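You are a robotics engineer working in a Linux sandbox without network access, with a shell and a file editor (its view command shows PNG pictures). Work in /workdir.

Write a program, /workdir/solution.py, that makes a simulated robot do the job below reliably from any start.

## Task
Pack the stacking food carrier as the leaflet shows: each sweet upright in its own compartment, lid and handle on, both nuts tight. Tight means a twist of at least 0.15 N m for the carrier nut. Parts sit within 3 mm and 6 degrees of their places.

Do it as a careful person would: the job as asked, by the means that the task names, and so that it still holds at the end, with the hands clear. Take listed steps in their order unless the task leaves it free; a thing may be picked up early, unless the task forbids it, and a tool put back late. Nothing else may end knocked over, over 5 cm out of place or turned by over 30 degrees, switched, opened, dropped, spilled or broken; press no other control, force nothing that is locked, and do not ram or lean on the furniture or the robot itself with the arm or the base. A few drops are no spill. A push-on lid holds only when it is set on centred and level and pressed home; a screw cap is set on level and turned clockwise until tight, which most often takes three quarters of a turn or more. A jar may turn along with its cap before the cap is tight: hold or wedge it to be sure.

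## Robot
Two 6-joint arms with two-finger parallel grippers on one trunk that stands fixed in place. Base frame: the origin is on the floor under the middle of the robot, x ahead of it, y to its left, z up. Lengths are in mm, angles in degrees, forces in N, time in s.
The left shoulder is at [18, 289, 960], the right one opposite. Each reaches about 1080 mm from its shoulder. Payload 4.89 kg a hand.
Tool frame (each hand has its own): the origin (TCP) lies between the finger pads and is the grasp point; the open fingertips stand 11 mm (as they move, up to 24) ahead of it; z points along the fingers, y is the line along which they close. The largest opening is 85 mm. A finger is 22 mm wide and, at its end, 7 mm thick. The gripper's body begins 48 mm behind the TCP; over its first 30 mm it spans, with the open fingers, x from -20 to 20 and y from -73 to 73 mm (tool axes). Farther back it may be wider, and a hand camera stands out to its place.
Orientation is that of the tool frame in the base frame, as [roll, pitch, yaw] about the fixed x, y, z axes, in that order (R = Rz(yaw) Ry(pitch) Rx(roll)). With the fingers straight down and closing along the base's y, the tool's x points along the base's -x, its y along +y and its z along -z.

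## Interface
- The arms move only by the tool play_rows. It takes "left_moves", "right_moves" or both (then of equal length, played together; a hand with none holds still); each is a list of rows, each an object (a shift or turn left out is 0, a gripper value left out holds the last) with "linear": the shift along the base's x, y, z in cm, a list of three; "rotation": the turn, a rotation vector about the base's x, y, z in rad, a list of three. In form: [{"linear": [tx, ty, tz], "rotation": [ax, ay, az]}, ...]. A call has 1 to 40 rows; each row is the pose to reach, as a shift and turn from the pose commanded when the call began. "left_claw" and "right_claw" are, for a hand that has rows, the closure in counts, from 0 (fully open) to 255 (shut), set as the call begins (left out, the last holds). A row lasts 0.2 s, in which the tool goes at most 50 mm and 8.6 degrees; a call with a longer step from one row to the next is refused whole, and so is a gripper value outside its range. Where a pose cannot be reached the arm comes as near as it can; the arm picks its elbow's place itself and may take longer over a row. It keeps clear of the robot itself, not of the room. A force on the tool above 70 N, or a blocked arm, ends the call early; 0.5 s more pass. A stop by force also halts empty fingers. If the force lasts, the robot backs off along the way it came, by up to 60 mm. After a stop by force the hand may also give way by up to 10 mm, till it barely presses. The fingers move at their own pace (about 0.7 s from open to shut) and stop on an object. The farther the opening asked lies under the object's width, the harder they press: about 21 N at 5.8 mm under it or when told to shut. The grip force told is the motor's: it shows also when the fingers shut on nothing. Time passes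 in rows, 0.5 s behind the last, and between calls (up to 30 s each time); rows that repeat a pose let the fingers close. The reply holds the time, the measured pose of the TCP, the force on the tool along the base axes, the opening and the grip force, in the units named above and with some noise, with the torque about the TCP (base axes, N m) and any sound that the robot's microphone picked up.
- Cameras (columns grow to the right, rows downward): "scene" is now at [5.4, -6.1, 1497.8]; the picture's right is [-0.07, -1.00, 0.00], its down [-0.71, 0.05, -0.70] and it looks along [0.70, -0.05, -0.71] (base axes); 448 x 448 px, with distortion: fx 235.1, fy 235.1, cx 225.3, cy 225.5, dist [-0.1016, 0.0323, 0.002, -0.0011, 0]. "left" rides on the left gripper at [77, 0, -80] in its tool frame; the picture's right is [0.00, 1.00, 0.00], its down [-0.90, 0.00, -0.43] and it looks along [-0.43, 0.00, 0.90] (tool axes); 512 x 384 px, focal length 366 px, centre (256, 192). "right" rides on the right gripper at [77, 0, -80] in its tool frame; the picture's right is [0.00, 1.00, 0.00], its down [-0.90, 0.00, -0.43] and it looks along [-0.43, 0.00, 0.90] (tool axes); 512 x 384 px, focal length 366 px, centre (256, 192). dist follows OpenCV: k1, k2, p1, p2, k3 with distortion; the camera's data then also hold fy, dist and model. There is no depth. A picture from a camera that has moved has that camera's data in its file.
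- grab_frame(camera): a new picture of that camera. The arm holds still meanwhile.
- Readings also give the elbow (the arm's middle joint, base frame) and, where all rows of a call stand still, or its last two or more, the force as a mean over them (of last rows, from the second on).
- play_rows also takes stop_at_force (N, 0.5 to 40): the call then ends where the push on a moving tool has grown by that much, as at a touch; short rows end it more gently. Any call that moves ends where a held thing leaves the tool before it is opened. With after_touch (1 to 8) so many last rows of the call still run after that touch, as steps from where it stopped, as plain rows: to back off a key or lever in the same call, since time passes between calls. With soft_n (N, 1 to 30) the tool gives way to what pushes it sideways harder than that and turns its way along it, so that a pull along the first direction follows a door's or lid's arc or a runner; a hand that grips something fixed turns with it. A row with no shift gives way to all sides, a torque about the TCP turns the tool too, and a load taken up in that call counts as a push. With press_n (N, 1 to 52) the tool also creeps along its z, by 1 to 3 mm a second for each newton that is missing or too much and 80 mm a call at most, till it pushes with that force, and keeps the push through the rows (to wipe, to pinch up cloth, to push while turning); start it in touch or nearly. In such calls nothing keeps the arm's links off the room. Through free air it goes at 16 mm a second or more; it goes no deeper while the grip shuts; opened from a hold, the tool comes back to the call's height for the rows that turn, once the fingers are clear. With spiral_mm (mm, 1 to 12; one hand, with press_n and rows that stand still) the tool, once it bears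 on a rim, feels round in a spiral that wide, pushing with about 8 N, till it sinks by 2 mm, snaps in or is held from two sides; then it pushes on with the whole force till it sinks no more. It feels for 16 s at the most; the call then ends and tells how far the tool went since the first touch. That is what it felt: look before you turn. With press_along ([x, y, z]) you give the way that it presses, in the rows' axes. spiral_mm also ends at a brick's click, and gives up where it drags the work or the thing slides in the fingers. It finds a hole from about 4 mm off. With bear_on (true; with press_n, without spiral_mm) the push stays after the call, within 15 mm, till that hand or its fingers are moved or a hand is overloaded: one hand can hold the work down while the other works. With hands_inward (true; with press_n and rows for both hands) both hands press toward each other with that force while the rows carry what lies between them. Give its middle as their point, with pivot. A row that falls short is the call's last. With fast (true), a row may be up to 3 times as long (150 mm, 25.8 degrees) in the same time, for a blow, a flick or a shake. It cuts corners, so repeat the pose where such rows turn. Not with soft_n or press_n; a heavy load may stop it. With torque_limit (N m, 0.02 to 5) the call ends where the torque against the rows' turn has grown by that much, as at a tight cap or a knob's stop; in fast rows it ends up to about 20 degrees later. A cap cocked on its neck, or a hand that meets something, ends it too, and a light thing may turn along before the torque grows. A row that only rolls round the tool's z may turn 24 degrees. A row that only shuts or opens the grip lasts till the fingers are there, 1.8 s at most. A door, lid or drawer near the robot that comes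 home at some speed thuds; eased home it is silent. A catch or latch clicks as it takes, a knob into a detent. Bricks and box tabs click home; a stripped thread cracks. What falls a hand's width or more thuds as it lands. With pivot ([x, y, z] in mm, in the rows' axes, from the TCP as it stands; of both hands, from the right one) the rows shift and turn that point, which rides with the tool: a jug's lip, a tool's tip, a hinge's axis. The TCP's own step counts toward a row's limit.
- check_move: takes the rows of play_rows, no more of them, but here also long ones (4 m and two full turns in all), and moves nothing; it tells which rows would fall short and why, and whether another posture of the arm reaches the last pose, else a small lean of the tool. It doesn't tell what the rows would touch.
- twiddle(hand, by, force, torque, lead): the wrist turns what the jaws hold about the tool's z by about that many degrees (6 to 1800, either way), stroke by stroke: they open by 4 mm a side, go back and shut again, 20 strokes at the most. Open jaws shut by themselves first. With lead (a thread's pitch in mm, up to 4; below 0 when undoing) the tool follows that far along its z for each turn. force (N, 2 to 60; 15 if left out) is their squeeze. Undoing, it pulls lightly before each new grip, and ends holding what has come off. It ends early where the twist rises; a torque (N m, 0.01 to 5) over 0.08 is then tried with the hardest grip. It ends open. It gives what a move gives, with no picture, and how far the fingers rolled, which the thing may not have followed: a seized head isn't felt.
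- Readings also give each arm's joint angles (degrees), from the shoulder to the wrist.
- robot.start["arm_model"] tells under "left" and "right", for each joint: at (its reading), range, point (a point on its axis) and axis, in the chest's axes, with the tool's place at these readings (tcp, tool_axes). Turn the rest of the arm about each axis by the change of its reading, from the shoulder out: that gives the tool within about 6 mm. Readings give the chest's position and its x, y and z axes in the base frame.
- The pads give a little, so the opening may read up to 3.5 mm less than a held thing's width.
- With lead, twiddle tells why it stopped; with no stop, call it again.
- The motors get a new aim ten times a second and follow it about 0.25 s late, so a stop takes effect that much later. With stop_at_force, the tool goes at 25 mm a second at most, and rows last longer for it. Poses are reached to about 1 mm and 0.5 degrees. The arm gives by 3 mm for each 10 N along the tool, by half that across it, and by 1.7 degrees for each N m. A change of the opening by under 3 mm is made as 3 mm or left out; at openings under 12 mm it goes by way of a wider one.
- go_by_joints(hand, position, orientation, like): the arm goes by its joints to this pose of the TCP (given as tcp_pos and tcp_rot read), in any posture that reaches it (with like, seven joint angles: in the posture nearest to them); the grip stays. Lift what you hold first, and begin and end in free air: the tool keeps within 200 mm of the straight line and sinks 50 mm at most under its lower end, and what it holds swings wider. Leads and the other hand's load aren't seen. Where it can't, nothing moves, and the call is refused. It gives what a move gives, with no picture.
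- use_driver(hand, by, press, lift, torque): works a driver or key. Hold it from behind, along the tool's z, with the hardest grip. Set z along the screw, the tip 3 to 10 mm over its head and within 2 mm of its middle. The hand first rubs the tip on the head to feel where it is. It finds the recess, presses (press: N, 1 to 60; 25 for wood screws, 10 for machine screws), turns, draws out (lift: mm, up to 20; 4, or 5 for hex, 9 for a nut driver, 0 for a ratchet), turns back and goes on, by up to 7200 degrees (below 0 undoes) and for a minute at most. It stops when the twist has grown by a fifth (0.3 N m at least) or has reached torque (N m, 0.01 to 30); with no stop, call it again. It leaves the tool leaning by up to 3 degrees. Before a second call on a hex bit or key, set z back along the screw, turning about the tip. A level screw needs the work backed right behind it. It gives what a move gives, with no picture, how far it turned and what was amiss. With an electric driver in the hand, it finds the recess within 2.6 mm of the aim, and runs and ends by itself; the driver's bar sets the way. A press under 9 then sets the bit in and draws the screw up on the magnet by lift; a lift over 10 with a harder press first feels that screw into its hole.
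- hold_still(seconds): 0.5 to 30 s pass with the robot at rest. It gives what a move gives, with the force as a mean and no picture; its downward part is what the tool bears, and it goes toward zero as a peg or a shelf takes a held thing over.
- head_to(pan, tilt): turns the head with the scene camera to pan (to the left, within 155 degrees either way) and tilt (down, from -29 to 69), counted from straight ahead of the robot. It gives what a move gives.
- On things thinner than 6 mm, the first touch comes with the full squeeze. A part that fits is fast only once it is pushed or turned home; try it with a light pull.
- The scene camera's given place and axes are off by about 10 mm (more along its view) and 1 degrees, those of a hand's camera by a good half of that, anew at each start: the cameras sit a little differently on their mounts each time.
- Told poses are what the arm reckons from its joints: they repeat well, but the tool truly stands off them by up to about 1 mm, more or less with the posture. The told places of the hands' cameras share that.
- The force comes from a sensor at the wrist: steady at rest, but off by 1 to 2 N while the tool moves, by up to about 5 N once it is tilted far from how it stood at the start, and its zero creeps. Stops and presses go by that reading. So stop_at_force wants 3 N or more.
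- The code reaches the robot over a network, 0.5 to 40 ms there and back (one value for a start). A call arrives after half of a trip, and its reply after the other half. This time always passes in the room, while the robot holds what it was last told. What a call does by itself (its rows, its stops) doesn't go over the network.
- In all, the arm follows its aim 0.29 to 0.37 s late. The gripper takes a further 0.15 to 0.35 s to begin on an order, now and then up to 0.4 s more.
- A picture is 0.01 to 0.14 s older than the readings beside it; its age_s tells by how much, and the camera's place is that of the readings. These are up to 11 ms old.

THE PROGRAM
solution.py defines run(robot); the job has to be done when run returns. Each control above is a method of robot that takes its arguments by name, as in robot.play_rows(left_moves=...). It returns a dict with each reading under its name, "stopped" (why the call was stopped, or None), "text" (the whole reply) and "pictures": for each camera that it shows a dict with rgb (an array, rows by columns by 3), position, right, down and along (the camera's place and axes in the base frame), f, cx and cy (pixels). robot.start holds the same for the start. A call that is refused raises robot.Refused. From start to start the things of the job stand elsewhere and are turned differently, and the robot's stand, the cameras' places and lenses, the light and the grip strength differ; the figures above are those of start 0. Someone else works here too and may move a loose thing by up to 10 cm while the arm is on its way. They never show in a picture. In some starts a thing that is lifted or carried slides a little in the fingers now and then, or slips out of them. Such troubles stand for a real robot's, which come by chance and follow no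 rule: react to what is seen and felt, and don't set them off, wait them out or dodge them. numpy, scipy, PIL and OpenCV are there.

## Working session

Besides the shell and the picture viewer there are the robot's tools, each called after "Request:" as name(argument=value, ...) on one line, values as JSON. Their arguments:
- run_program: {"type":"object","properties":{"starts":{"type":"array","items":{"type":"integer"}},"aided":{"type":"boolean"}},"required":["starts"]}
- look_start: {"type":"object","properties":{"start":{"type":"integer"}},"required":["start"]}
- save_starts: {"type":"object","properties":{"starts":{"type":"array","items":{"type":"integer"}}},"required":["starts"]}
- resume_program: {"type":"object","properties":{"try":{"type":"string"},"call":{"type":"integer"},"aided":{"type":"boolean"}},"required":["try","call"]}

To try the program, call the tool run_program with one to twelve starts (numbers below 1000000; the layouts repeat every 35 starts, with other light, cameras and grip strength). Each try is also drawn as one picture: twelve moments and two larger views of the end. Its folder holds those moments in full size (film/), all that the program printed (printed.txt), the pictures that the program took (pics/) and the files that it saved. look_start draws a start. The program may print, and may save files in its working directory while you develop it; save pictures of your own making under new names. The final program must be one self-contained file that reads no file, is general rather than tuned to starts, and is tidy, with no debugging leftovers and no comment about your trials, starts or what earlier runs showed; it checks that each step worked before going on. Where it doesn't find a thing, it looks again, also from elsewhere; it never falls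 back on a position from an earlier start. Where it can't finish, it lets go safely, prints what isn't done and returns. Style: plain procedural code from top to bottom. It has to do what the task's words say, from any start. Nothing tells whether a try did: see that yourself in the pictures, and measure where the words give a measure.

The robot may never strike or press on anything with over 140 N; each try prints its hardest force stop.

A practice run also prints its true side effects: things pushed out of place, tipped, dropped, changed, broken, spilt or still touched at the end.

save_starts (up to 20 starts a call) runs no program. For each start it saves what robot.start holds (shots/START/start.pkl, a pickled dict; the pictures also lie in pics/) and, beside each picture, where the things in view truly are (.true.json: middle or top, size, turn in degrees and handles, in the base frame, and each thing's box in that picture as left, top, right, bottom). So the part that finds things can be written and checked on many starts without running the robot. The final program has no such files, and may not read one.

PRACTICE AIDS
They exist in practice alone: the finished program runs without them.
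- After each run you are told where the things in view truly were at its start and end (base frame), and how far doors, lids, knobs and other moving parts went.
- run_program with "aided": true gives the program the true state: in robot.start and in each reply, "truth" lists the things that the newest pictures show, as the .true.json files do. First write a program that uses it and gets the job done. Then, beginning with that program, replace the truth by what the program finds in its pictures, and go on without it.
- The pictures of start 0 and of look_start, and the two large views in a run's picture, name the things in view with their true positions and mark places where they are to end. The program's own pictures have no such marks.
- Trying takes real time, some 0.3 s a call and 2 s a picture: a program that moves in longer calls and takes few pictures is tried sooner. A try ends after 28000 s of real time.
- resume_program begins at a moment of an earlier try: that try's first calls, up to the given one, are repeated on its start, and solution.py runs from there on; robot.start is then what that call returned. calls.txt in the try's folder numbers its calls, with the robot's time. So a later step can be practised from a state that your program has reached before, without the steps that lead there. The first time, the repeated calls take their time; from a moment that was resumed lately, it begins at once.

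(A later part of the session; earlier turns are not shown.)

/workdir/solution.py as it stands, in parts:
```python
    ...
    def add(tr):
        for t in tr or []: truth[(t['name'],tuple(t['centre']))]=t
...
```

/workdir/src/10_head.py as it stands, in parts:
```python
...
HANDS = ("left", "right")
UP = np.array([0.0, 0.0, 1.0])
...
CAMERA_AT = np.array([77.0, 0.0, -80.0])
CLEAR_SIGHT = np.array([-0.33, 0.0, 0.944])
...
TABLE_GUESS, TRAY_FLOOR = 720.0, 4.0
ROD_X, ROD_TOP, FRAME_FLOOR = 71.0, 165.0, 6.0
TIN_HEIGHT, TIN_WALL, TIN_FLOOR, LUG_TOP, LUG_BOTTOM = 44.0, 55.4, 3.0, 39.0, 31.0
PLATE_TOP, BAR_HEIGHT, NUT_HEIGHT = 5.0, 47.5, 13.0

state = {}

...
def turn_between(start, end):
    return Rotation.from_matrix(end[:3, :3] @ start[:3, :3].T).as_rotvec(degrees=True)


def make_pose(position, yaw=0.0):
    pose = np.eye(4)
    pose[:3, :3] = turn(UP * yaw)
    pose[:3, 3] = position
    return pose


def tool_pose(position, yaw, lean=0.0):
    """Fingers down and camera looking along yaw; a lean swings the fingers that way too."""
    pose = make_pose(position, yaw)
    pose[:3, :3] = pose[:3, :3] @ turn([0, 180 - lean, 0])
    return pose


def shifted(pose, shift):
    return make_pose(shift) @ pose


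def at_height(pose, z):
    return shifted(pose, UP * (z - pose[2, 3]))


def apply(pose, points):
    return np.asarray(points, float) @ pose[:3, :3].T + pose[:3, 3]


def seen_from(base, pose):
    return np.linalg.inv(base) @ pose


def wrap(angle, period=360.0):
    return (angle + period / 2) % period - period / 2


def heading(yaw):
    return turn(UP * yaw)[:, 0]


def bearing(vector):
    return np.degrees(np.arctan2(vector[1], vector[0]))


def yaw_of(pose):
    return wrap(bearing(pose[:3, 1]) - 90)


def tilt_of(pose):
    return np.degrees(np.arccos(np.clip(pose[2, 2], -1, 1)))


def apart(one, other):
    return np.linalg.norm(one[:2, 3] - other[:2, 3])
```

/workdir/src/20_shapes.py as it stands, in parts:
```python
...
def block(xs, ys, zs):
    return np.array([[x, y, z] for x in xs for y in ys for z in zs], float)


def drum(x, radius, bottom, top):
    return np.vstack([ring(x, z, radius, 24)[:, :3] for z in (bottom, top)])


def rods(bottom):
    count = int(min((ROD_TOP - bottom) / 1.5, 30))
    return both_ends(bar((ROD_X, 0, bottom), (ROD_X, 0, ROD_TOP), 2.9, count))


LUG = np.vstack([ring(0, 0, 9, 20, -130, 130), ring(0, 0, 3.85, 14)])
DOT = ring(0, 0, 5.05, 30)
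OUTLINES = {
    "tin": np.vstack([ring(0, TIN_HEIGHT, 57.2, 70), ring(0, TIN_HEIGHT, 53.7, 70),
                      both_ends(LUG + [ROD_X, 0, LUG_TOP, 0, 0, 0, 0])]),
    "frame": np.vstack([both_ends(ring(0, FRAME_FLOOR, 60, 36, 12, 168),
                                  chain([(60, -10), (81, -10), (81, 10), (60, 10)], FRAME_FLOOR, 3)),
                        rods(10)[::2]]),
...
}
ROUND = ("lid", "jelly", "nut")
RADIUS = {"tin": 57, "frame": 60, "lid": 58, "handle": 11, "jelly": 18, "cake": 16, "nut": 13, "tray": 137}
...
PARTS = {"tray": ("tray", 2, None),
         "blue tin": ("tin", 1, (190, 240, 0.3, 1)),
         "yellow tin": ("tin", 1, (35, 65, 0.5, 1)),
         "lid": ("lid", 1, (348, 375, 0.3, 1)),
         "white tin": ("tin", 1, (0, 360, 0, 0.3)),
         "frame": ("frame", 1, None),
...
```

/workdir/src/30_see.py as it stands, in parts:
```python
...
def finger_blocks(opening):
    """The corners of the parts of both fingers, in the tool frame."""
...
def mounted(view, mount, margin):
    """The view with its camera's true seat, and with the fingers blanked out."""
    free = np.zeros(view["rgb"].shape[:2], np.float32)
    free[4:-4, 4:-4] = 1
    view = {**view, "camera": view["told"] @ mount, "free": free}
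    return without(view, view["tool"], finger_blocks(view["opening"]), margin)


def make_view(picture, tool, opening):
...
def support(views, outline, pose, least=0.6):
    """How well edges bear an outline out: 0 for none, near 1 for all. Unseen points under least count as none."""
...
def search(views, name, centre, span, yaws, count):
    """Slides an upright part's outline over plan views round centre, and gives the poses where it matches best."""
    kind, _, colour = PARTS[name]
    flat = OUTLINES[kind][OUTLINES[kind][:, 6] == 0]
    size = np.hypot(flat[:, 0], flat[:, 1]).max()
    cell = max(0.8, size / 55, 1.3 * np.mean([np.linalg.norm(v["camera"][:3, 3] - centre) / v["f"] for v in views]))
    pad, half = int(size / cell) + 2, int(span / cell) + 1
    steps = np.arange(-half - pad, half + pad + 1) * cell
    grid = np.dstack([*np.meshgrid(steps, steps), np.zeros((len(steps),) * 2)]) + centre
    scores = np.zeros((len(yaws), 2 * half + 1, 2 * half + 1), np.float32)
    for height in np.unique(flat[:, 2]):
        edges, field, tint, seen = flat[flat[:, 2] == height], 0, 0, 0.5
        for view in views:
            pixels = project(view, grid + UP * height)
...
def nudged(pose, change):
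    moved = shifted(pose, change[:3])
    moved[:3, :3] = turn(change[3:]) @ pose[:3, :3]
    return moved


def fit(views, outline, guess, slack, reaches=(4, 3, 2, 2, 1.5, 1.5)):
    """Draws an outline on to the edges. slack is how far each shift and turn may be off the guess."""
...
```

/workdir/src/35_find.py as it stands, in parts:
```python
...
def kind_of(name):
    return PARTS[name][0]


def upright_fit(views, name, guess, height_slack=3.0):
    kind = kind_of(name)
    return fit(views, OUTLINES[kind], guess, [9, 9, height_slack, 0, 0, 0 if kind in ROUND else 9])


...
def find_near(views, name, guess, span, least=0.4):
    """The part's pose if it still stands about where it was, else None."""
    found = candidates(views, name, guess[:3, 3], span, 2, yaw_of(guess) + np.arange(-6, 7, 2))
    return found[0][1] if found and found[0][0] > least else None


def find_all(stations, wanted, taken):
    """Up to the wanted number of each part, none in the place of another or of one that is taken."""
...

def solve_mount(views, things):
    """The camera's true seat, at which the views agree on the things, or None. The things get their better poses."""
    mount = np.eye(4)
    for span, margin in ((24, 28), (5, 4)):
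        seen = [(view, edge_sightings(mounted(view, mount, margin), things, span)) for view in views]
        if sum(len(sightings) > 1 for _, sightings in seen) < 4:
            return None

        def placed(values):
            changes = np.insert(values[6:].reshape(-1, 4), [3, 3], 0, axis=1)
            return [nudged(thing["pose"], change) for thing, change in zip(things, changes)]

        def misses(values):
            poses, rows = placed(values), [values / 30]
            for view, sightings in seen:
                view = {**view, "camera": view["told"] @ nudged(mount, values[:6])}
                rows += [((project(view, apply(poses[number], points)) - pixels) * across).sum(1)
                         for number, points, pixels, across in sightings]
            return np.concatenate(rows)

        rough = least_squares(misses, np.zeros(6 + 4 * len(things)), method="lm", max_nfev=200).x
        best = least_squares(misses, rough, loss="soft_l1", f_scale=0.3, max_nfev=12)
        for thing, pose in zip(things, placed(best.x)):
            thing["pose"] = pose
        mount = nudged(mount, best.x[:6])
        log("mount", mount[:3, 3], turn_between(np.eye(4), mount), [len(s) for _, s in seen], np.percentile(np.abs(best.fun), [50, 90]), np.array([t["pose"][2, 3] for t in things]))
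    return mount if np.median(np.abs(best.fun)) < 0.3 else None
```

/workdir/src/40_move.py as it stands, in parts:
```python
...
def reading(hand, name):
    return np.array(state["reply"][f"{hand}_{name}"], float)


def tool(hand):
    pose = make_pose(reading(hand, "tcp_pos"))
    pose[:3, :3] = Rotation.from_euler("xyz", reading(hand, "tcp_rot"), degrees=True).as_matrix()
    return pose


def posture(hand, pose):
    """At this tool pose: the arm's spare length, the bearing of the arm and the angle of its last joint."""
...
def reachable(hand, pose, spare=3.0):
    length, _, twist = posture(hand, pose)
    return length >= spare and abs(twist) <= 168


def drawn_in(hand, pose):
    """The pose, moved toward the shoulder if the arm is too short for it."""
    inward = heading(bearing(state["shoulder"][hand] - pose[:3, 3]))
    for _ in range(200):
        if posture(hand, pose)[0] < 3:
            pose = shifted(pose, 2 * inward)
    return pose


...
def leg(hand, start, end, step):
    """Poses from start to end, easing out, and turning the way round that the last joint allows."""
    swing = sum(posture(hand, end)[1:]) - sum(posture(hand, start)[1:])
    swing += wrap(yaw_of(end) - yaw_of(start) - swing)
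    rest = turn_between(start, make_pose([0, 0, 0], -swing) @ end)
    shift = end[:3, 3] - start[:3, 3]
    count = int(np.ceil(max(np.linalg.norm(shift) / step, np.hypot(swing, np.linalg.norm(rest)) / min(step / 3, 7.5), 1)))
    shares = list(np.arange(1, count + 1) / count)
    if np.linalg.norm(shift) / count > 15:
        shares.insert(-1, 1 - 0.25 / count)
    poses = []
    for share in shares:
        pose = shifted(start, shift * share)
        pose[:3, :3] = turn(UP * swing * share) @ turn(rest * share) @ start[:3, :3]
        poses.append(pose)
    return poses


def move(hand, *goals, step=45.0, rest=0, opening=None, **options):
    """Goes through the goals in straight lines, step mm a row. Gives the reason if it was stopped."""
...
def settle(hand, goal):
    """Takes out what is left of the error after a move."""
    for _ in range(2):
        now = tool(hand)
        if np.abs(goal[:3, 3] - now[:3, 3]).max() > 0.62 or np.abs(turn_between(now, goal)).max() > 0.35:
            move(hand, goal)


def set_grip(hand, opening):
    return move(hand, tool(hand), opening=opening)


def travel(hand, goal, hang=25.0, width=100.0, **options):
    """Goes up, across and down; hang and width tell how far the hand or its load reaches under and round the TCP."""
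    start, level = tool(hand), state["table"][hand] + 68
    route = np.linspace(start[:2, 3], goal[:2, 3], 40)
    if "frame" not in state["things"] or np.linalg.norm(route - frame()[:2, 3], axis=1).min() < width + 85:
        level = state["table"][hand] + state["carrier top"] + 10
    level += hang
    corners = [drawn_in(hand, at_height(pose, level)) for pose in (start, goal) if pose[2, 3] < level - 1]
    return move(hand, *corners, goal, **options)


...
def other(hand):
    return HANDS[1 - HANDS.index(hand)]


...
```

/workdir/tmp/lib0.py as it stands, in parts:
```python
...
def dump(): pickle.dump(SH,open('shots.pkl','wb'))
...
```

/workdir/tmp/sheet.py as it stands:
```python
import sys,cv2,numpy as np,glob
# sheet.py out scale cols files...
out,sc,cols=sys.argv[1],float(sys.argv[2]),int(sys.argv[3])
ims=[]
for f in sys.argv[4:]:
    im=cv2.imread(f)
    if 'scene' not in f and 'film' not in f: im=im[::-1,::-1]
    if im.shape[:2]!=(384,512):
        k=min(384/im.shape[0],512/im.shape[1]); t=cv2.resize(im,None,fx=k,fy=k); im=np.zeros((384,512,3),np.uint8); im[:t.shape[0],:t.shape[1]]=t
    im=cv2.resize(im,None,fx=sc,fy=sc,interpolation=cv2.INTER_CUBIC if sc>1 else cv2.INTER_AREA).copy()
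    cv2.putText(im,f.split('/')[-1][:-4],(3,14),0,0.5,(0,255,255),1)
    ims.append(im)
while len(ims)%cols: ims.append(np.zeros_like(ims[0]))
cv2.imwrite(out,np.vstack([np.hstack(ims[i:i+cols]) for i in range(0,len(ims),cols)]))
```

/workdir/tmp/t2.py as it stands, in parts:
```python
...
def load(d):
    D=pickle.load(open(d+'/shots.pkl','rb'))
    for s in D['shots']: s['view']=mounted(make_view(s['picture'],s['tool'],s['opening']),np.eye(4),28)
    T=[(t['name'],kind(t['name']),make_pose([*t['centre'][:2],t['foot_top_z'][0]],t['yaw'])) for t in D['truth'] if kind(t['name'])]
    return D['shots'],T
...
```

```bash
cd /workdir && python - <<'E'
s=open('src/10_head.py').read()
s=s.replace('''PLATE_TOP, BAR_HEIGHT, NUT_HEIGHT = 5.0, 47.5, 13.0
''','''PLATE_TOP, BAR_HEIGHT, NUT_HEIGHT = 5.0, 47.5, 13.0
TIER, LID_SEAT, HANDLE_SEAT = 44.0, 38.0, 141.6
''')
open('src/10_head.py','w').write(s)

s=open('src/20_shapes.py').read()
s=s.replace('''ROUND = (''','''SOLIDS = {kind: outline[:, :3] for kind, outline in OUTLINES.items()}
SOLIDS["tin"] = np.vstack([SOLIDS["tin"], drum(0, 54, 15, 30)])
HULLS = {"tin": [drum(0, 58, 0, TIN_HEIGHT), drum(ROD_X, 9, LUG_BOTTOM, LUG_TOP), drum(-ROD_X, 9, LUG_BOTTOM, LUG_TOP)],
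         "lid": [drum(0, 58.5, 5, 10)], "jelly": [drum(0, 18, 0, 28)], "nut": [drum(0, 13.2, 0, NUT_HEIGHT)],
         "handle": [block((-82, 82), (-11, 11), (0, PLATE_TOP)), block((-36, 36), (-7, 7), (0, 55))],
         "cake": [block((-30, 30), (-16, 16), (0, 25))]}
ROUND = (''')
s+='''
# For each kind the openings to come down on it, to grip it and to let it go, and its width in the grip.
OPENINGS = {"tin": (24, 0, 14, 3), "frame": (34, 0, 30, 6), "lid": (44, 0, 34, 20), "handle": (40, 0, 30, 14),
            "jelly": (50, 30, 39, 35.5), "cake": (74, 58.5, 63, 60), "nut": (38, 0, 34, 26)}

# The ways to hold each kind: a cost, and the tool's pose in the thing's frame.
GRIPS = {
    "tin": [(abs(angle - 70) / 20, tool_pose(TIN_WALL * heading(side * angle) + UP * 48, side * (angle + 90)))
            for side in (1, -1) for angle in (70, 80)],
    "frame": [(abs(lean) / 20, tool_pose([ROD_X, 0, 150], yaw, lean)) for yaw in (90, -90) for lean in (0, 10, 20, 30)],
    "lid": [(lean / 10, tool_pose([0, 0, 39 + lean / 5], 0, lean)) for lean in (0, 10, 20)],
    "handle": [(abs(lean) / 10, tool_pose([-lean / 4, 0, 60], 0, lean)) for lean in (0, 10, -10, 20)],
    "jelly": [(abs(lean) / 40 + abs(x) / 10, tool_pose([x - lean / 4, 0, 37], 0, lean))
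              for lean in (0, 10, -10, 20) for x in (0, 2, -2)],
    "cake": [(abs(y) / 10 + lean / 10, tool_pose([0, y - lean / 4, 30], 90, lean)) for y in (0, 3, -3) for lean in (0, 10)],
    "nut": [((6 - depth) / 2 + lean, tool_pose([-lean / 3, 0, NUT_HEIGHT + 24.2 - depth], 0, lean))
            for depth in (6, 4) for lean in (0, 15)],
}


'''
open('src/20_shapes.py','w').write(s)

s=open('src/35_find.py').read()
s=s.replace('''def solve_mount(views, things):''','''def solve_mount(views, things, mount):''').replace('''    mount = np.eye(4)
    for span''','''    for span''').replace('len(sightings) > 1 for _, sightings in seen) < 4','len(sightings) >= len(things) / 3 for _, sightings in seen) < 3')
s=s.replace('height_slack=3.0','height_slack=0.3')
open('src/35_find.py','w').write(s)
s=open('src/30_see.py').read()
s=s.replace('cell = max(0.8, size / 55,','cell = max(0.8, size / 55, span / 170,')
open('src/30_see.py','w').write(s)

s=open('src/40_move.py').read()
s=s.replace('''    for _ in range(200):
        if posture(hand, pose)[0] < 3:
            pose = shifted(pose, 2 * inward)
    return pose''','''    for _ in range(20):
        spare = posture(hand, pose)[0]
        if spare >= 0.5:
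            break
        pose = shifted(pose, (2 - spare) * inward)
    return pose''')
s=s.replace('''        poses.append(pose)
    return poses''','''        poses.append(drawn_in(hand, pose))
    return poses''')
i=s.index('def travel')
s=s[:i]+'''def travel(hand, goal, hang=25.0, **options):
    """Goes up, across above the rods and down; hang tells how far the fingers or their load reach under the TCP."""
    level = state["table"] + ROD_TOP + 10 + hang
    corners = [at_height(pose, level) for pose in (tool(hand), goal) if pose[2, 3] < level - 1]
    return move(hand, *corners, goal, **options)


def park(hand):
    goal = tool_pose(state["shoulder"][hand] + [400, 0, 90], 0)
    if np.linalg.norm(tool(hand)[:3, 3] - goal[:3, 3]) > 20:
        travel(hand, goal)


def make_way(hand):
    park(HANDS[1 - HANDS.index(hand)])


def clearance(pose, opening, points):
    """How far the hand at this pose stays from the points; under zero where one lies in it."""
    local = apply(np.linalg.inv(pose), points[np.linalg.norm(points[:, :2] - pose[:2, 3], axis=1) < 170])
    gap = 99.0
    for body in finger_blocks(opening) + HAND_BLOCKS:
        beyond = np.maximum(body.min(0) - local, local - body.max(0))
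        gap = (np.linalg.norm(np.maximum(beyond, 0), axis=1) + np.minimum(beyond.max(1), 0)).min(initial=gap)
    return gap


def obstacles(but=None):
    return np.vstack([np.zeros((0, 3))] + [apply(thing["pose"], SOLIDS[kind_of(thing["name"])])
                                           for thing in state["loose"] + state["packed"] if thing is not but])


def require(condition, trouble):
    if not condition:
        raise RuntimeError(trouble)


'''
open('src/40_move.py','w').write(s)
s=open('src/20_shapes.py').read()
s=s.replace('''LUG = np''','''HAND_BLOCKS = [block((-18, 18), (-70, 70), (-48, -100)), block((-56, 38), (-38, 38), (-82, -240)),
               block((38, 98), (-18, 18), (-80, -116))]
LUG = np''')
open('src/20_shapes.py','w').write(s)
E
cat > src/50_look.py <<'E'
# ---------------------------------------------------------------- looking round

def look(hand):
    picture = state["robot"].grab_frame(camera=hand)["pictures"][hand]
    view = make_view(picture, tool(hand), float(reading(hand, "gripper_width")))
    return mounted(view, state["mount"][hand], 4) if hand in state["mount"] else mounted(view, np.eye(4), 28)


def viewpoint(hand, target, distance, swing, lean):
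    """The free and reachable tool pose with target in clear sight that is nearest to this lean and swing off the arm."""
    arm, points = posture(hand, tool_pose(target, 0))[1], obstacles()
    options = sorted((abs(aside) / 2 + abs(more) + back / 3, aside, more, back)
                     for aside in range(-120, 121, 10) for more in range(-10, 45, 5) for back in (0, 30, 60, 120))
    for _, aside, more, back in options:
        pose = tool_pose(target, arm + swing + aside, lean + more)
        pose = shifted(pose, -pose[:3, :3] @ (CAMERA_AT + (distance + back) * CLEAR_SIGHT))
        if reachable(hand, pose, 8) and clearance(pose, 85, points) > 18:
            return pose
    return None


def look_at(hand, target, shots):
    """Pictures of target, one for each distance, swing and lean that the hand can come near."""
    make_way(hand)
    views = []
    for shot in shots:
        pose = viewpoint(hand, target, *shot)
        if pose is not None:
            require(not travel(hand, pose, rest=1, opening=85), "the hand met something on its way")
            views.append(look(hand))
    return views


def nearest_hand(point):
    return min(HANDS, key=lambda hand: np.linalg.norm(state["shoulder"][hand] - point))


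def calibrate(hand, views, centre):
    """Finds how the hand's camera sits from the parts that stand round centre."""
    wanted = {name: count for name, (kind, count, _) in PARTS.items() if kind in ("tin", "jelly", "nut")}
    things = [thing for thing in find_all([(views[:1], centre)], wanted, []) if thing["score"] > 0.6]
    things = sorted(things, key=lambda thing: -thing["score"])[:6]
    if len(things) > 1:
        middle = np.mean([thing["pose"][:3, 3] for thing in things], 0) + UP * 35
        views = views + look_at(hand, middle, [(260, 100, -5), (300, 0, 25), (260, -100, -5)])
        mount = solve_mount(views, things, np.eye(4))
        if mount is not None:
            if not state["mount"]:
                state["table"] = np.median([thing["pose"][2, 3] for thing in things]) - TRAY_FLOOR
            state["mount"][hand] = mount


def recalibrate(hand, tin):
    """Improves on how the hand's camera sits, from close views of the tin in the frame."""
    if hand in state["mount"] and reachable(hand, tool_pose(tin["pose"][:3, 3] + UP * 200, 0)):
        views = look_at(hand, tin["pose"][:3, 3] + UP * TIN_HEIGHT, [(220, 110, -10), (220, 0, 28), (340, -20, 0), (220, -110, -10)])
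        mount = solve_mount(views, [dict(tin)], state["mount"][hand])
        if mount is not None:
            state["mount"][hand] = mount


def floor_under(pose):
    trays = [seen_from(thing["pose"], pose)[:2, 3] for thing in state["loose"] if thing["name"] == "tray"]
    return state["table"] + TRAY_FLOOR * any((np.abs(place) < [137, 150]).all() for place in trays)


def survey():
    """Finds the trays and all parts that aren't packed. While one is missing it looks on, from further places."""
    pan = state["robot"].start["head pan, tilt"][0]
    wanted = {name: count - [thing["name"] for thing in state["packed"]].count(name) for name, (_, count, _) in PARTS.items()}
    state["surveys"] += 1
    swing, stations = 25 * (state["surveys"] % 3 - 1), []
    rounds = ([(20, 830), (2, 800), (-22, 850)], [(-31, 930), (-20, 700), (-12, 930), (0, 680), (10, 930), (20, 700), (30, 900)])
    for places in rounds:
        for side, distance in places:
            centre = distance * heading(pan + side) + UP * (state["table"] + TRAY_FLOOR)
            hand = nearest_hand(centre)
            views = look_at(hand, centre, [(450, swing - 20, 0), (450, swing + 50, 0)])
            if views and hand not in state["mount"]:
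                calibrate(hand, views, centre)
            if hand in state["mount"]:
                stations.append(([mounted(view, state["mount"][hand], 4) for view in views], centre))
        state["loose"] = find_all(stations, wanted, state["packed"])
        if len(state["loose"]) == sum(wanted.values()):
            break
    for thing in state["loose"]:
        height = state["table"] if thing["name"] == "tray" else floor_under(thing["pose"])
        thing["pose"] = upright_fit(sum((views for views, _ in stations), []), thing["name"], at_height(thing["pose"], height), 0)
    log("survey", state["table"], [(t["name"], round(100 * t["score"]), show(t["pose"])) for t in state["loose"]])


def frame():
    return state["packed"][0]


def top_part():
    return [thing for thing in state["packed"] if kind_of(thing["name"]) in ("frame", "tin", "lid", "handle")][-1]


def sight_carrier(hand, exact):
    """Finds the carrier anew by its top part and, from two sides if it is to be exact, its rods."""
    top = top_part()
    height = top["pose"][2, 3] + {"frame": 30, "tin": TIN_HEIGHT}.get(kind_of(top["name"]), 10)
    target = at_height(top["pose"], height)[:3, 3]
    across = wrap(yaw_of(frame()["pose"]) + 90 - posture(hand, tool_pose(target, 0))[1], 180)
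    swings = [across, across - np.sign(across) * min(180, 150 + abs(across))] if exact else [across]
    swings.sort(key=lambda swing: abs(swing - posture(hand, tool(hand))[2]))
    views = look_at(hand, target, [(state["table"] + 290 - height, swing, -5) for swing in swings])
    pose = find_near(views, top["name"], top["pose"], 8, 0.5)
    if pose is None:
        return None
    carry = pose @ np.linalg.inv(top["pose"])
    for thing in state["packed"]:
        thing["pose"] = shifted(carry @ thing["pose"], -UP * carry[2, 3])
    top["pose"] = upright_fit(views, top["name"], pose, 3 if exact else 0)
    if exact:
        frame()["pose"] = fit(views, rods(height - state["table"] + 3), frame()["pose"], [2, 2, 0, 0, 0, 2])
    log("carrier", hand, top["name"], show(top["pose"]), "frame", show(frame()["pose"]), support(views, OUTLINES[kind_of(top["name"])], top["pose"]))
    return views


E
cat > src/60_work.py <<'E'
# ---------------------------------------------------------------- taking and putting

def strain(hand, pose, top, opening, points):
    """How awkward it is to come down from height top to this tool pose: 0 at best, over 10 for too much."""
    if not (reachable(hand, pose) and reachable(hand, at_height(pose, top))):
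        return 999.0
    twist = abs(posture(hand, pose)[2])
    return 10 * np.exp(-clearance(pose, opening, points) / 3) + twist / 400 + max(twist - 100, 0) / 40


def plan(hand, thing, seat, rise):
    """The easiest grip to bring a thing to its seat from rise above it: its strain and the tool's poses at both ends."""
    kind, points, plans = kind_of(thing["name"]), obstacles(thing), []
    spins = [make_pose([0, 0, 0], spin) for spin in range(0, 360, 15 if kind in ROUND else 180)]
    wide, _, narrow, _ = OPENINGS[kind]
    for cost, grip in GRIPS[kind]:
        ends = [min(((strain(hand, pose, pose[2, 3] + lift, opening, points), pose) for pose in place @ spins @ grip),
                    key=lambda end: end[0]) for place, opening, lift in ((thing["pose"], wide, 30), (seat, narrow, rise))]
        plans.append((cost + ends[0][0] + ends[1][0], ends[0][1], ends[1][1]))
    return min(plans, key=lambda one: one[0])


def holds(hand, kind):
    return abs(reading(hand, "gripper_width") - OPENINGS[kind][3] + 1) < 3


def take(hand, thing, pose):
    """Grips a thing at this tool pose, after a last look at it. Gives its pose in the tool's frame."""
    name, kind = thing["name"], kind_of(thing["name"])
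    grip = seen_from(thing["pose"], pose)
    make_way(hand)
    above = shifted(pose, UP * (50 if kind == "frame" else 75))
    require(not travel(hand, drawn_in(hand, above), rest=1, opening=OPENINGS[kind][0]), "the hand met something on its way")
    view = look(hand)
    found = find_near([view], name, thing["pose"], 10)
    require(found is not None, f"the {name} isn't where it was")
    log("take", hand, name, show(thing["pose"]), show(found), support([view], OUTLINES[kind], found))
    thing["pose"] = at_height(found, thing["pose"][2, 3])
    pose = thing["pose"] @ grip
    move(hand, shifted(pose, UP * (45 if kind == "frame" else 25)))
    require(not move(hand, pose, step=4, stop_at_force=5), f"the fingers met something at the {name}")
    set_grip(hand, OPENINGS[kind][1])
    log("grip", reading(hand, "gripper_width"), reading(hand, "gripper_force"), show(tool(hand)))
    require(holds(hand, kind), f"the fingers missed the {name}")
    held = seen_from(tool(hand), thing["pose"])
    held[1, 3] = np.linalg.inv(grip)[1, 3]
    return held


def let_go(hand, kind):
    """Opens the fingers a little and draws them straight up, till they are above the rods."""
    set_grip(hand, OPENINGS[kind][2])
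    move(hand, at_height(tool(hand), max(state["table"] + ROD_TOP + 35, tool(hand)[2, 3] + 30)))


def frame_place(thing):
    """The place between the trays where the hands best reach the carrier's top, with room round it."""
    trays = [other["pose"] for other in state["loose"] if other["name"] == "tray"]
    places, points = [thing["pose"]], obstacles(thing)
    if len(trays) == 2:
        middle = make_pose((trays[0][:3, 3] + trays[1][:3, 3]) / 2, bearing(trays[0][:3, 3] - trays[1][:3, 3]))
        places += [make_pose(spot, yaw_of(thing["pose"])) for spot in apply(middle, block(range(-60, 61, 10), range(-90, 91, 10), [0]))]

    def merit(place):
        ends = apply(place, block((-ROD_X, ROD_X), [0], [220]))
        reach = [min(posture(hand, tool_pose(end, 0))[0] for end in ends) for hand in HANDS]
        room = np.linalg.norm(points[:, None, :2] - apply(place, SOLIDS["frame"][::3])[:, :2], axis=2).min()
        return np.clip(reach, -60, 10).sum() + 3 * min(max(reach), 10) + min(room, 30) + 20 * min(room, 10) - apart(place, thing["pose"]) / 50

    return max(places, key=merit)


def bring_frame():
    thing = next((thing for thing in state["loose"] if thing["name"] == "frame"), None)
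    require(thing, "the frame wasn't found")
    place = frame_place(thing)
    log("frame place", show(place))
    if apart(place, thing["pose"]) > 1:
        (cost, pose, _), hand = min(((plan(hand, thing, thing["pose"], 50), hand) for hand in state["mount"]), key=lambda one: one[0][0])
        require(cost < 20, "no hand can take the frame")
        take(hand, thing, pose)
        goal = shifted(tool(hand), place[:3, 3] - thing["pose"][:3, 3])
        require(not move(hand, shifted(tool(hand), UP * 18), shifted(goal, UP * 18), shifted(goal, UP * 6), step=14), "the frame slipped")
        move(hand, shifted(goal, -UP), step=2, stop_at_force=4)
        let_go(hand, "frame")
        thing["pose"] = place
    state["loose"] = [other for other in state["loose"] if other is not thing]
    state["packed"] = [thing]


def in_hand(view, name, held):
    """The pose in the tool's frame at which the view shows the held part."""
    kind = kind_of(name)
    slack = [2, 2, 2, 2, 2, 2] if kind in ("tin", "handle") else [1, 1, 0.3, 0, 0, 0 if kind in ROUND else 2]
    pose = fit([view], OUTLINES[kind], view["tool"] @ held, slack, (10, 8, 6, 4, 3, 2, 2, 2))
    log("in hand", show(seen_from(view["tool"] @ held, pose)), support([view], OUTLINES[kind], pose, 0.3))
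    return seen_from(view["tool"], pose)


def nearest_step(hand, goal, held):
    """Of the poses round goal that the arm's steps allow, the one that brings both holes nearest to the rods."""
    now, holes = tool(hand), apply(held, block((-ROD_X, ROD_X), [0], [LUG_BOTTOM]))
    change = np.r_[np.round(goal[:3, 3] - now[:3, 3]), np.round(2 * turn_between(now, goal)) / 2]
    poses = [nudged(now, change + [x, y, 0, 0, 0, yaw]) for x, y, yaw in block((-1, 0, 1), (-1, 0, 1), (-0.5, 0, 0.5))]
    return min(poses, key=lambda pose: np.linalg.norm((apply(pose, holes) - apply(goal, holes))[:, :2], axis=1).max())


def put(name, base, offset):
    kind = kind_of(name)
    threaded = kind in ("tin", "handle", "nut")
    entry = state["table"] + ROD_TOP - (LUG_BOTTOM if kind == "tin" else 0)
    seat = base["pose"] @ make_pose(offset)
    rise = state["table"] + ROD_TOP + 10 - seat[2, 3]
    things = [thing for thing in state["loose"] if thing["name"] == name]
    require(things, f"no {name} was found")
    thing = min(things, key=lambda thing: apart(thing["pose"], seat))
    (cost, pick, place), hand = min(((plan(hand, thing, seat, rise), hand) for hand in state["mount"]),
                                    key=lambda one: one[0][0] + 2 * (one[1] != nearest_hand(thing["pose"][:3, 3])))
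    log("plan", name, hand, cost, show(pick), show(place))
    require(cost < 20, f"no hand can bring the {name}")
    place = seen_from(seat, place)
    require(sight_carrier(hand, threaded or kind == "lid"), "the carrier isn't where it was")
    seat = base["pose"] @ make_pose(offset)
    spin = make_pose([0, 0, 0], yaw_of(place) - yaw_of(seen_from(thing["pose"], pick)))
    held = take(hand, thing, pick)
    seat = seat @ spin
    hang = place[2, 3]
    above = shifted(seat @ np.linalg.inv(held), UP * rise)
    require(not travel(hand, drawn_in(hand, shifted(above, 30 * heading(yaw_of(above)))), hang, rest=1), f"the {name} slipped")
    view = look(hand)
    held = in_hand(view, name, held)
    goal = seat @ np.linalg.inv(held)
    if threaded:
        above = shifted(goal, UP * (entry + 4 - seat[2, 3]))
        move(hand, shifted(goal, UP * rise), above, step=20, rest=1)
        if kind != "nut":
            move(hand, nearest_step(hand, above, held))
        log("over", show(seen_from(above @ held, tool(hand) @ held)))
        look(hand)
        stopped = move(hand, shifted(tool(hand), -UP * 14), step=2, stop_at_force=4)
        log("entry", stopped, show(seen_from(seat, tool(hand) @ held)), reading(hand, "force"))
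        if kind == "nut":
            return hand
        require(not stopped, "entry")
        goal = at_height(tool(hand), goal[2, 3])
        stopped = move(hand, shifted(goal, UP * 6), step=5, stop_at_force=8)
    else:
        stopped = move(hand, shifted(goal, UP * rise), shifted(goal, UP * min(45, rise)), rest=1)
        settle(hand, shifted(goal, UP * min(45, rise)))
        stopped = move(hand, shifted(goal, UP * 6), step=5, stop_at_force=4)
    log("down", stopped, show(seen_from(seat, tool(hand) @ held)), reading(hand, "force"))
    stopped = move(hand, shifted(goal, -UP * (0.5 if kind == "cake" else 8)), step=1, stop_at_force=3)
    log("seat", stopped, show(seen_from(seat, tool(hand) @ held)), reading(hand, "force"))
    look(hand)
    let_go(hand, kind)
    thing["pose"] = base["pose"] @ make_pose(offset)
    state["loose"] = [other for other in state["loose"] if other is not thing]
    state["packed"].append(thing)
    return hand


QUARTERS = block((21.5, -21.5), (21.5, -21.5), [TIN_FLOOR])
STEPS = ([("blue tin", (0, 0, FRAME_FLOOR))] + [("green jelly", q) for q in QUARTERS]
         + [("yellow tin", (0, 0, FRAME_FLOOR + TIER))] + [("pink jelly", q) for q in QUARTERS]
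         + [("white tin", (0, 0, FRAME_FLOOR + 2 * TIER)), ("cake", (0, 20, TIN_FLOOR)), ("cake", (0, -20, TIN_FLOOR)),
            ("lid", (0, 0, LID_SEAT)), ("handle", (0, 0, HANDLE_SEAT)), ("nut", (ROD_X, 0, HANDLE_SEAT + PLATE_TOP))])


def run(robot):
    start = robot.start
    state.update(robot=robot, reply=start, mount={}, loose=[], packed=[], table=TABLE_GUESS, surveys=0)
    if not restore():
        state["shoulder"] = {hand: np.add(start["chest position"], start["arm_model"][hand]["point"][0]) for hand in HANDS}
        survey()
        bring_frame()
    for name, offset in STEPS[len(state["packed"]) - 1:]:
        checkpoint()
        put(name, frame() if kind_of(name) in ("tin", "handle", "nut") else top_part(), offset)
        if name == "blue tin":
            for hand in HANDS:
                recalibrate(hand, top_part())
E
cat > tmp/dev.py <<'E'


# ---- development aids
import pickle, time as _time, traceback as _tb, os as _os
np.set_printoptions(precision=2, suppress=True, linewidth=250)
_D = {"calls": 0, "t0": _time.time(), "pics": []}
def show(p):
    p = p if p[2, 2] > -0.3 else p @ np.diag([-1., 1, -1, 1])
    return "(%.1f %.1f %.1f y%.1f t%.1f)" % (*p[:3, 3], yaw_of(p), tilt_of(p))
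def log(*a):
    a = [("%.2f" % x if isinstance(x, (float, np.floating)) else (x[:60] if isinstance(x, str) and x.startswith(('stopped','Stopped')) else x)) for x in a]
    with open("log.txt", "a") as f: print("[%d %.0f]" % (_D["calls"], state["reply"]["time"]), *a, file=f)
def checkpoint():
    pickle.dump({k: v for k, v in state.items() if k not in ("robot",)}, open("state_%d.pkl" % _D["calls"], "wb"))
    log("checkpoint", len(state["packed"]))
def restore():
    if not RESUME: return False
    state.update(pickle.load(open(RESUME, "rb"))); _D["calls"] = int(RESUME.split("_")[-1][:-4]); return True
class _Robot:
    def __init__(s, r): s.r = r; s.start = r.start; s.Refused = r.Refused
    def __getattr__(s, n):
        def f(**k):
            _D["calls"] += 1
            out = getattr(s.r, n)(**k)
            if n == "grab_frame":
                h = k["camera"]
                if h in HANDS: pickle.dump(dict(hand=h, picture=out["pictures"][h], tool=tool(h), opening=float(reading(h, "gripper_width")), mount=state["mount"].get(h), truth=out.get("truth")), open("view_%d.pkl" % _D["calls"], "wb"))
            else:
                if out.get("stopped") and "as was asked" not in out["stopped"]: log("STOP", out["stopped"][:150])
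                if "sound" in out["text"]: log("SOUND", [l for l in out["text"].split("\n") if "sound" in l])
            return out
        return f
_run = run
def run(robot):
    try: _run(_Robot(robot))
    except Exception: log(_tb.format_exc()); print(_tb.format_exc()[-500:])
    print("sim %.0f real %.0f calls %d" % (state["reply"]["time"], _time.time() - _D["t0"], _D["calls"]))
E
cat > mk.sh <<'E'
#!/bin/bash
# mk.sh [state.pkl] [extra.py]: the program with the development aids
cd /workdir
{ cat src/*.py; [ -n "$2" ] && cat $2; cat tmp/dev.py; echo "RESUME = '${1:+/workdir/$1}'"; } > solution.py
python -m py_compile solution.py
E
chmod +x mk.sh && ./mk.sh
```

```text
(no output)
```

Request:
run_program(starts=[0], aided=true)

```text
start 0: the program ran to its end; ended at 496 s after 244 calls; force stops 0; side effects: none; picture: runs/011_start0/film.png
truly, at the start (base frame, mm): carrier frame middle [865.0, -50.0, 803.0], turned -179.0 degrees; blue carrier tin middle [747.0, 167.0, 746.0], turned -48.0 degrees; yellow carrier tin middle [754.0, 299.0, 746.0], turned -48.0 degrees; white carrier tin middle [890.0, 159.0, 746.0], turned -48.0 degrees; carrier lid middle [898.0, 291.0, 738.0], turned -93.0 degrees; carrier handle middle [916.0, -311.0, 751.0], turned -90.0 degrees; green jelly mould middle [693.0, -247.0, 738.0], turned -90.0 degrees; green jelly mould middle [693.0, -313.0, 738.0], turned -90.0 degrees; green jelly mould middle [693.0, -379.0, 738.0], turned -90.0 degrees; green jelly mould middle [693.0, -445.0, 738.0], turned -90.0 degrees; pink jelly mould middle [761.0, -247.0, 738.0], turned -90.0 degrees; pink jelly mould middle [774.0, -309.0, 738.0], turned 83.0 degrees; pink jelly mould middle [761.0, -379.0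, 738.0], turned -90.0 degrees; pink jelly mould middle [861.0, -507.0, 734.0], turned 95.0 degrees; layer cake middle [838.0, -261.0, 737.0], turned -90.0 degrees; layer cake middle [833.0, -374.0, 737.0], turned 37.0 degrees
truly, at the end (base frame, mm): carrier frame middle [763.0, -9.0, 803.0], turned -179.0 degrees; blue carrier tin middle [763.0, -9.0, 750.0], turned 1.0 degrees; yellow carrier tin middle [763.0, -9.0, 794.0], turned 1.0 degrees; white carrier tin middle [763.0, -9.0, 838.0], turned 2.0 degrees; carrier lid middle [898.0, 291.0, 738.0], turned -93.0 degrees; layer cake middle [838.0, -261.0, 737.0], turned -90.0 degrees; brown tin tray middle [822.0, 229.0, 726.0], turned -93.0 degrees; carrier leaflet middle [1141.0, -94.0, 853.0], turned -97.0 degrees; brown sweets tray middle [798.0, -346.0, 726.0], turned -90.0 degrees
f(name) in ("tin", "handle", "nut") else top_part(), offset)
    ~~~^^^^^^^^^^^^^^^^^^^^^^^^^^^^^^^^^^^^^^^^^^^^^^^^^^^^^^^^^^^^^^^^^^^^^^^^^^^^^^^^^^^^
  File "solution.py", line 838, in put
    require(sight_carrier(hand, threaded or kind == "lid"), "the carrier isn't where it was")
    ~~~~~~~^^^^^^^^^^^^^^^^^^^^^^^^^^^^^^^^^^^^^^^^^^^^^^^^^^^^^^^^^^^^^^^^^^^^^^^^^^^^^^^^^^
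  File "solution.py", line 593, in require
    raise RuntimeError(trouble)
RuntimeError: the carrier isn't where it was

sim 496 real 587 calls 244
```

```bash
cd /workdir && cut -c1-330 runs/011_start0/log.txt | sed 's/the force on the tool changed.*line/TOUCH/' | awk 'NR<=36 || /tin|carrier/ || /entry|over/' | head -90
```

```text
[11 20] mount [ 2.46 -2.54  6.39] [ 0.01  0.45 -0.7 ] [3, 3, 3, 3, 3] [0.27 1.17] [721.48 721.3  722.11]
[11 20] mount [ 2.96 -2.41  7.39] [-0.04  0.32 -0.21] [3, 3, 3, 3, 3] [0.17 0.45] [722.67 722.6  722.77]
[22 46] mount [-4.32  6.25  6.25] [-0.44 -0.05 -0.37] [4, 2, 0, 2, 2] [0.3  0.68] [724.89 724.59 724.49 724.55]
[22 46] mount [-3.5   5.54  8.05] [-0.52 -0.15 -0.24] [4, 2, 0, 2, 2] [0.29 0.65] [724.37 724.16 724.67 724.25]
[26 57] survey 718.67 [('tray', 79, '(822.8 224.6 718.7 y87.2 t0.0)'), ('tray', 68, '(798.3 -345.6 718.7 y89.8 t0.0)'), ('blue tin', 95, '(746.8 167.0 722.7 y131.9 t0.0)'), ('yellow tin', 93, '(754.0 298.8 722.7 y131.9 t0.0)'), ('lid', 96, '(898.2 290.9 722.7 y0.0 t0.0)'), ('white tin', 90, '(890.7 159.1 722.7 y131.8 t0.0)'), ('
[26 57] frame place (762.7 -8.4 718.7 y0.9 t0.0)
[29 85] take left frame (864.7 -50.4 718.7 y0.9 t0.0) (865.0 -50.1 718.5 y1.0 t0.0) 0.90
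[32 90] grip 5.9 20.7 (794.0 -51.3 868.3 y-89.2 t0.2)
[36 97] checkpoint 1
[36 97] plan blue tin left 0.32 (695.4 146.3 770.7 y-68.1 t0.0) (744.6 -60.7 772.7 y-19.1 t0.0)
[40 105] carrier left frame (763.1 -8.8 718.4 y1.0 t0.0) frame (763.1 -8.8 718.4 y1.0 t0.0) 0.86
[42 111] take left blue tin (746.8 167.0 722.7 y131.9 t0.0) (746.8 167.2 723.0 y131.9 t0.0) 0.91
[45 116] grip 3.6 17.9 (694.7 146.9 770.7 y-68.3 t0.1)
[47 119] in hand (0.2 1.0 -0.0 y0.3 t0.6) 0.84
[49 122] over (0.6 0.3 0.1 y0.1 t0.1)
[51 124] entry None (0.3 0.5 118.1 y0.1 t0.0) [-0.1 -0.3 -1.1]
[52 130] down None (0.6 0.7 6.6 y0.1 t0.1) [ 0.3 -0.1 -0.8]
[53 132] seat stopped in row 7 (left hand): the force on the tool changed  (0.3 0.6 2.8 y0.1 t0.1) [ 0.  -0.2  0.7]
[64 151] mount [ 2.63 -2.02  6.64] [-0.05  0.44 -0.47] [1, 1, 1, 1] [0.15 0.41] [727.42]
[64 151] mount [ 2.5  -2.15  6.84] [-0.08  0.46 -0.41] [1, 1, 1, 1] [0.17 0.47] [727.49]
[73 173] mount [-3.16  4.06  9.42] [-0.61  0.04 -1.66] [1, 0, 1, 1] [0.16 0.5 ] [725.6]
[73 173] mount [-2.49  4.5   7.98] [-0.65 -0.28 -0.59] [1, 1, 1, 1] [0.17 0.46] [727.76]
[73 173] checkpoint 2
[73 173] plan green jelly right 1.71 (689.2 -250.3 759.7 y45.0 t10.0) (781.1 9.8 764.4 y46.0 t10.0)
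[75 182] carrier right blue tin (762.8 -8.0 724.6 y1.0 t0.0) frame (762.6 -7.9 718.4 y1.0 t0.0) 0.65
[77 186] take right green jelly (692.3 -247.2 722.7 y0.0 t0.0) (693.3 -245.9 722.7 y0.0 t0.0) 0.88
[80 190] grip 34.7 13.2 (689.9 -249.1 760.2 y44.8 t9.7)
[82 194] in hand (0.5 1.1 0.1 y0.0 t0.0) 0.89
[85 199] down None (0.2 0.7 6.1 y-0.0 t0.3) [-0.7  0.   0.3]
[86 201] seat stopped in row 6 (right hand): the force on the tool changed (0.5 0.8 3.3 y-0.0 t0.3) [-0.7  0.3  1.4]
[89 204] checkpoint 3
[89 204] plan green jelly right 4.40 (692.3 -312.8 759.7 y30.0 t10.0) (784.3 -28.8 764.6 y-44.0 t10.0)
[91 207] carrier right blue tin (761.0 -8.6 724.8 y1.1 t0.0) frame (761.0 -8.4 718.4 y1.2 t0.0) 0.59
[93 211] take right green jelly (692.7 -312.5 722.7 y0.0 t0.0) (693.5 -312.1 722.7 y0.0 t0.0) 0.89
[96 216] grip 35.3 12.2 (693.5 -312.3 759.5 y30.0 t10.0)
[98 220] in hand (1.1 0.8 0.1 y0.0 t0.0) 0.89
[106 235] carrier right blue tin (762.7 -8.4 725.2 y1.1 t0.0) frame (762.6 -8.3 718.4 y1.3 t0.0) 0.68
[121 265] carrier right blue tin (762.1 -8.7 725.9 y1.3 t0.0) frame (761.8 -8.6 718.4 y1.4 t0.0) 0.74
[135 292] plan yellow tin left 0.22 (702.6 278.1 770.7 y-68.1 t0.0) (744.2 -61.1 816.4 y-18.6 t0.0)
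[140 305] carrier left blue tin (762.5 -9.6 727.6 y1.5 t0.0) frame (763.0 -8.9 718.4 y1.2 t0.0) 0.80
[142 312] take left yellow tin (754.0 298.8 722.7 y131.9 t0.0) (754.0 299.2 723.2 y132.1 t0.0) 0.96
[149 323] over (0.6 -0.7 -0.5 y0.1 t0.3)
[151 325] entry None (0.3 -0.3 74.0 y0.1 t0.3) [ 0.3  0.2 -0.9]
[159 341] carrier right yellow tin (762.4 -6.9 768.5 y0.6 t0.0) frame (761.8 -6.9 718.4 y0.9 t0.0) 0.60
[175 365] carrier right yellow tin (763.3 -8.7 768.7 y1.9 t0.0) frame (762.5 -8.9 718.4 y2.3 t0.0) 0.59
[190 392] carrier right yellow tin (762.5 -9.3 769.0 y2.2 t0.0) frame (761.3 -9.5 718.4 y2.4 t0.0) 0.62
[207 423] carrier right yellow tin (763.1 -8.1 769.4 y1.4 t0.0) frame (761.7 -8.3 718.4 y1.7 t0.0) 0.59
[220 449] plan white tin left 0.17 (839.3 138.5 770.7 y-68.2 t0.0) (744.4 -60.9 860.4 y-18.3 t0.0)
[225 462] carrier left yellow tin (762.6 -9.1 771.5 y1.6 t0.0) frame (762.9 -8.6 718.4 y1.4 t0.0) 0.85
[227 469] take left white tin (890.7 159.1 722.7 y131.8 t0.0) (890.4 159.4 723.2 y132.1 t0.0) 0.94
[234 480] over (0.2 0.3 0.4 y0.2 t0.3)
[236 482] entry None (0.1 0.7 30.8 y0.2 t0.3) [ 0.3 -0.5 -1.4]
    put(name, frame() if kind_of(name) in ("tin", "handle", "nut") else top_part(), offset)
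    require(sight_carrier(hand, threaded or kind == "lid"), "the carrier isn't where it was")
RuntimeError: the carrier isn't where it was
```

View /workdir/runs/011_start0/film.png

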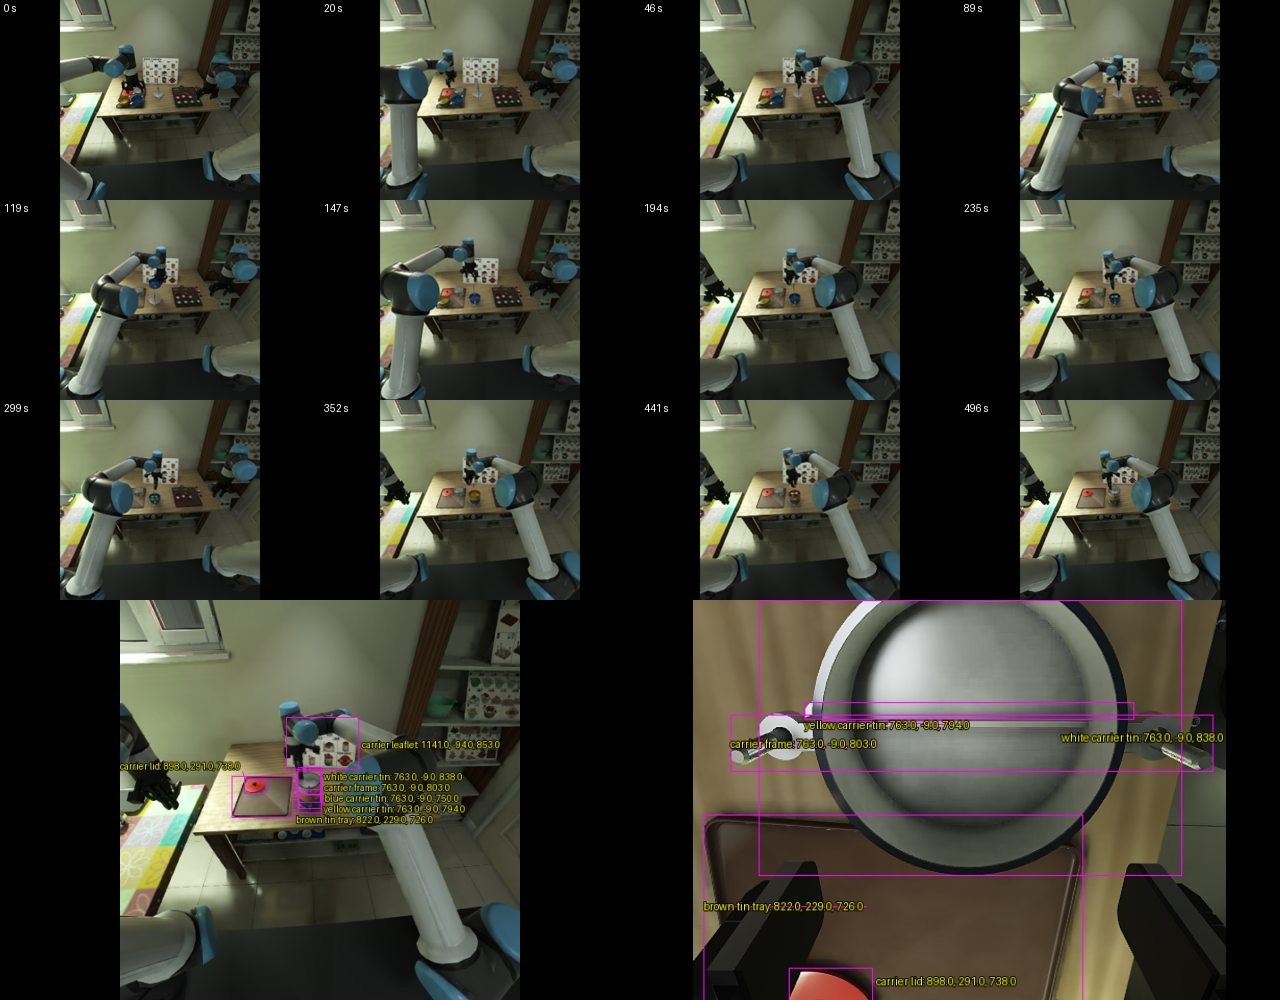

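```bash
cd /workdir && python -c "
import pickle;print(pickle.load(open('tmp/corr0.pkl','rb')))"; ls runs/011_start0/pics | grep png | tr '\n' ' '; head -30 runs/011_start0/calls.txt | cut -c1-100 | tail -8; cd runs/011_start0/pics; python /workdir/tmp/sheet.py /workdir/tmp/a.png 0.9 4 042*.png 047*.png 050*.png 054*.png 077*.png 082*.png 087*.png 133*.png 138*.png 140*.png 223*.png 225*.png
```

```text
{'left': array([ 3.13738225, -2.37476614,  7.10515728, -0.09605146,  0.28019132,
       -0.17400546]), 'right': array([-2.81406655,  4.23649014,  8.05493492, -0.70092837, -0.21548439,
       -0.5083642 ])}
000_left.png 000_right.png 000_scene.png 003_left.png 006_left.png 009_left.png 011_left.png 014_left.png 018_right.png 021_right.png 024_right.png 026_right.png 029_right.png 032_right.png 034_right.png 038_left.png 049_left.png 052_left.png 055_left.png 061_left.png 064_left.png 069_left.png 074_left.png 076_left.png 079_left.png 081_left.png 085_right.png 088_right.png 090_right.png 092_right.png 095_right.png 097_right.png 103_right.png 108_right.png 113_right.png 115_right.png 121_right.png 125_right.png 130_right.png 132_right.png 138_right.png 142_right.png 147_right.png 149_right.png 155_right.png 160_right.png 166_left.png 168_left.png 170_left.png 176_left.png 179_left.png 183_left.png 189_right.png 191_right.png 197_right.png 202_right.png 206_right.png 208_right.png 214_right.png 218_right.png 223_right.png 225_right.png 230_right.png 237_right.png 241_right.png 243_right.png 249_right.png 253_right.png 258_left.png 260_left.png 263_left.png 268_left.png 271_left.png 275_left.png 281_right.png 23 54.1 s play_rows
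24 54.2 s grab_frame
25 57.1 s play_rows
26 57.1 s grab_frame
27 80.9 s play_rows
28 84.8 s play_rows
29 84.8 s grab_frame
30 85.7 s play_rows[ WARN:0@0.013] global loadsave.cpp:275 findDecoder imread_('042*.png'): can't open/read file: check file path/integrity
Traceback (most recent call last):
  File "/workdir/tmp/sheet.py", line 7, in <module>
    if 'scene' not in f and 'film' not in f: im=im[::-1,::-1]
                                                ~~^^^^^^^^^^^
TypeError: 'NoneType' object is not subscriptable
```

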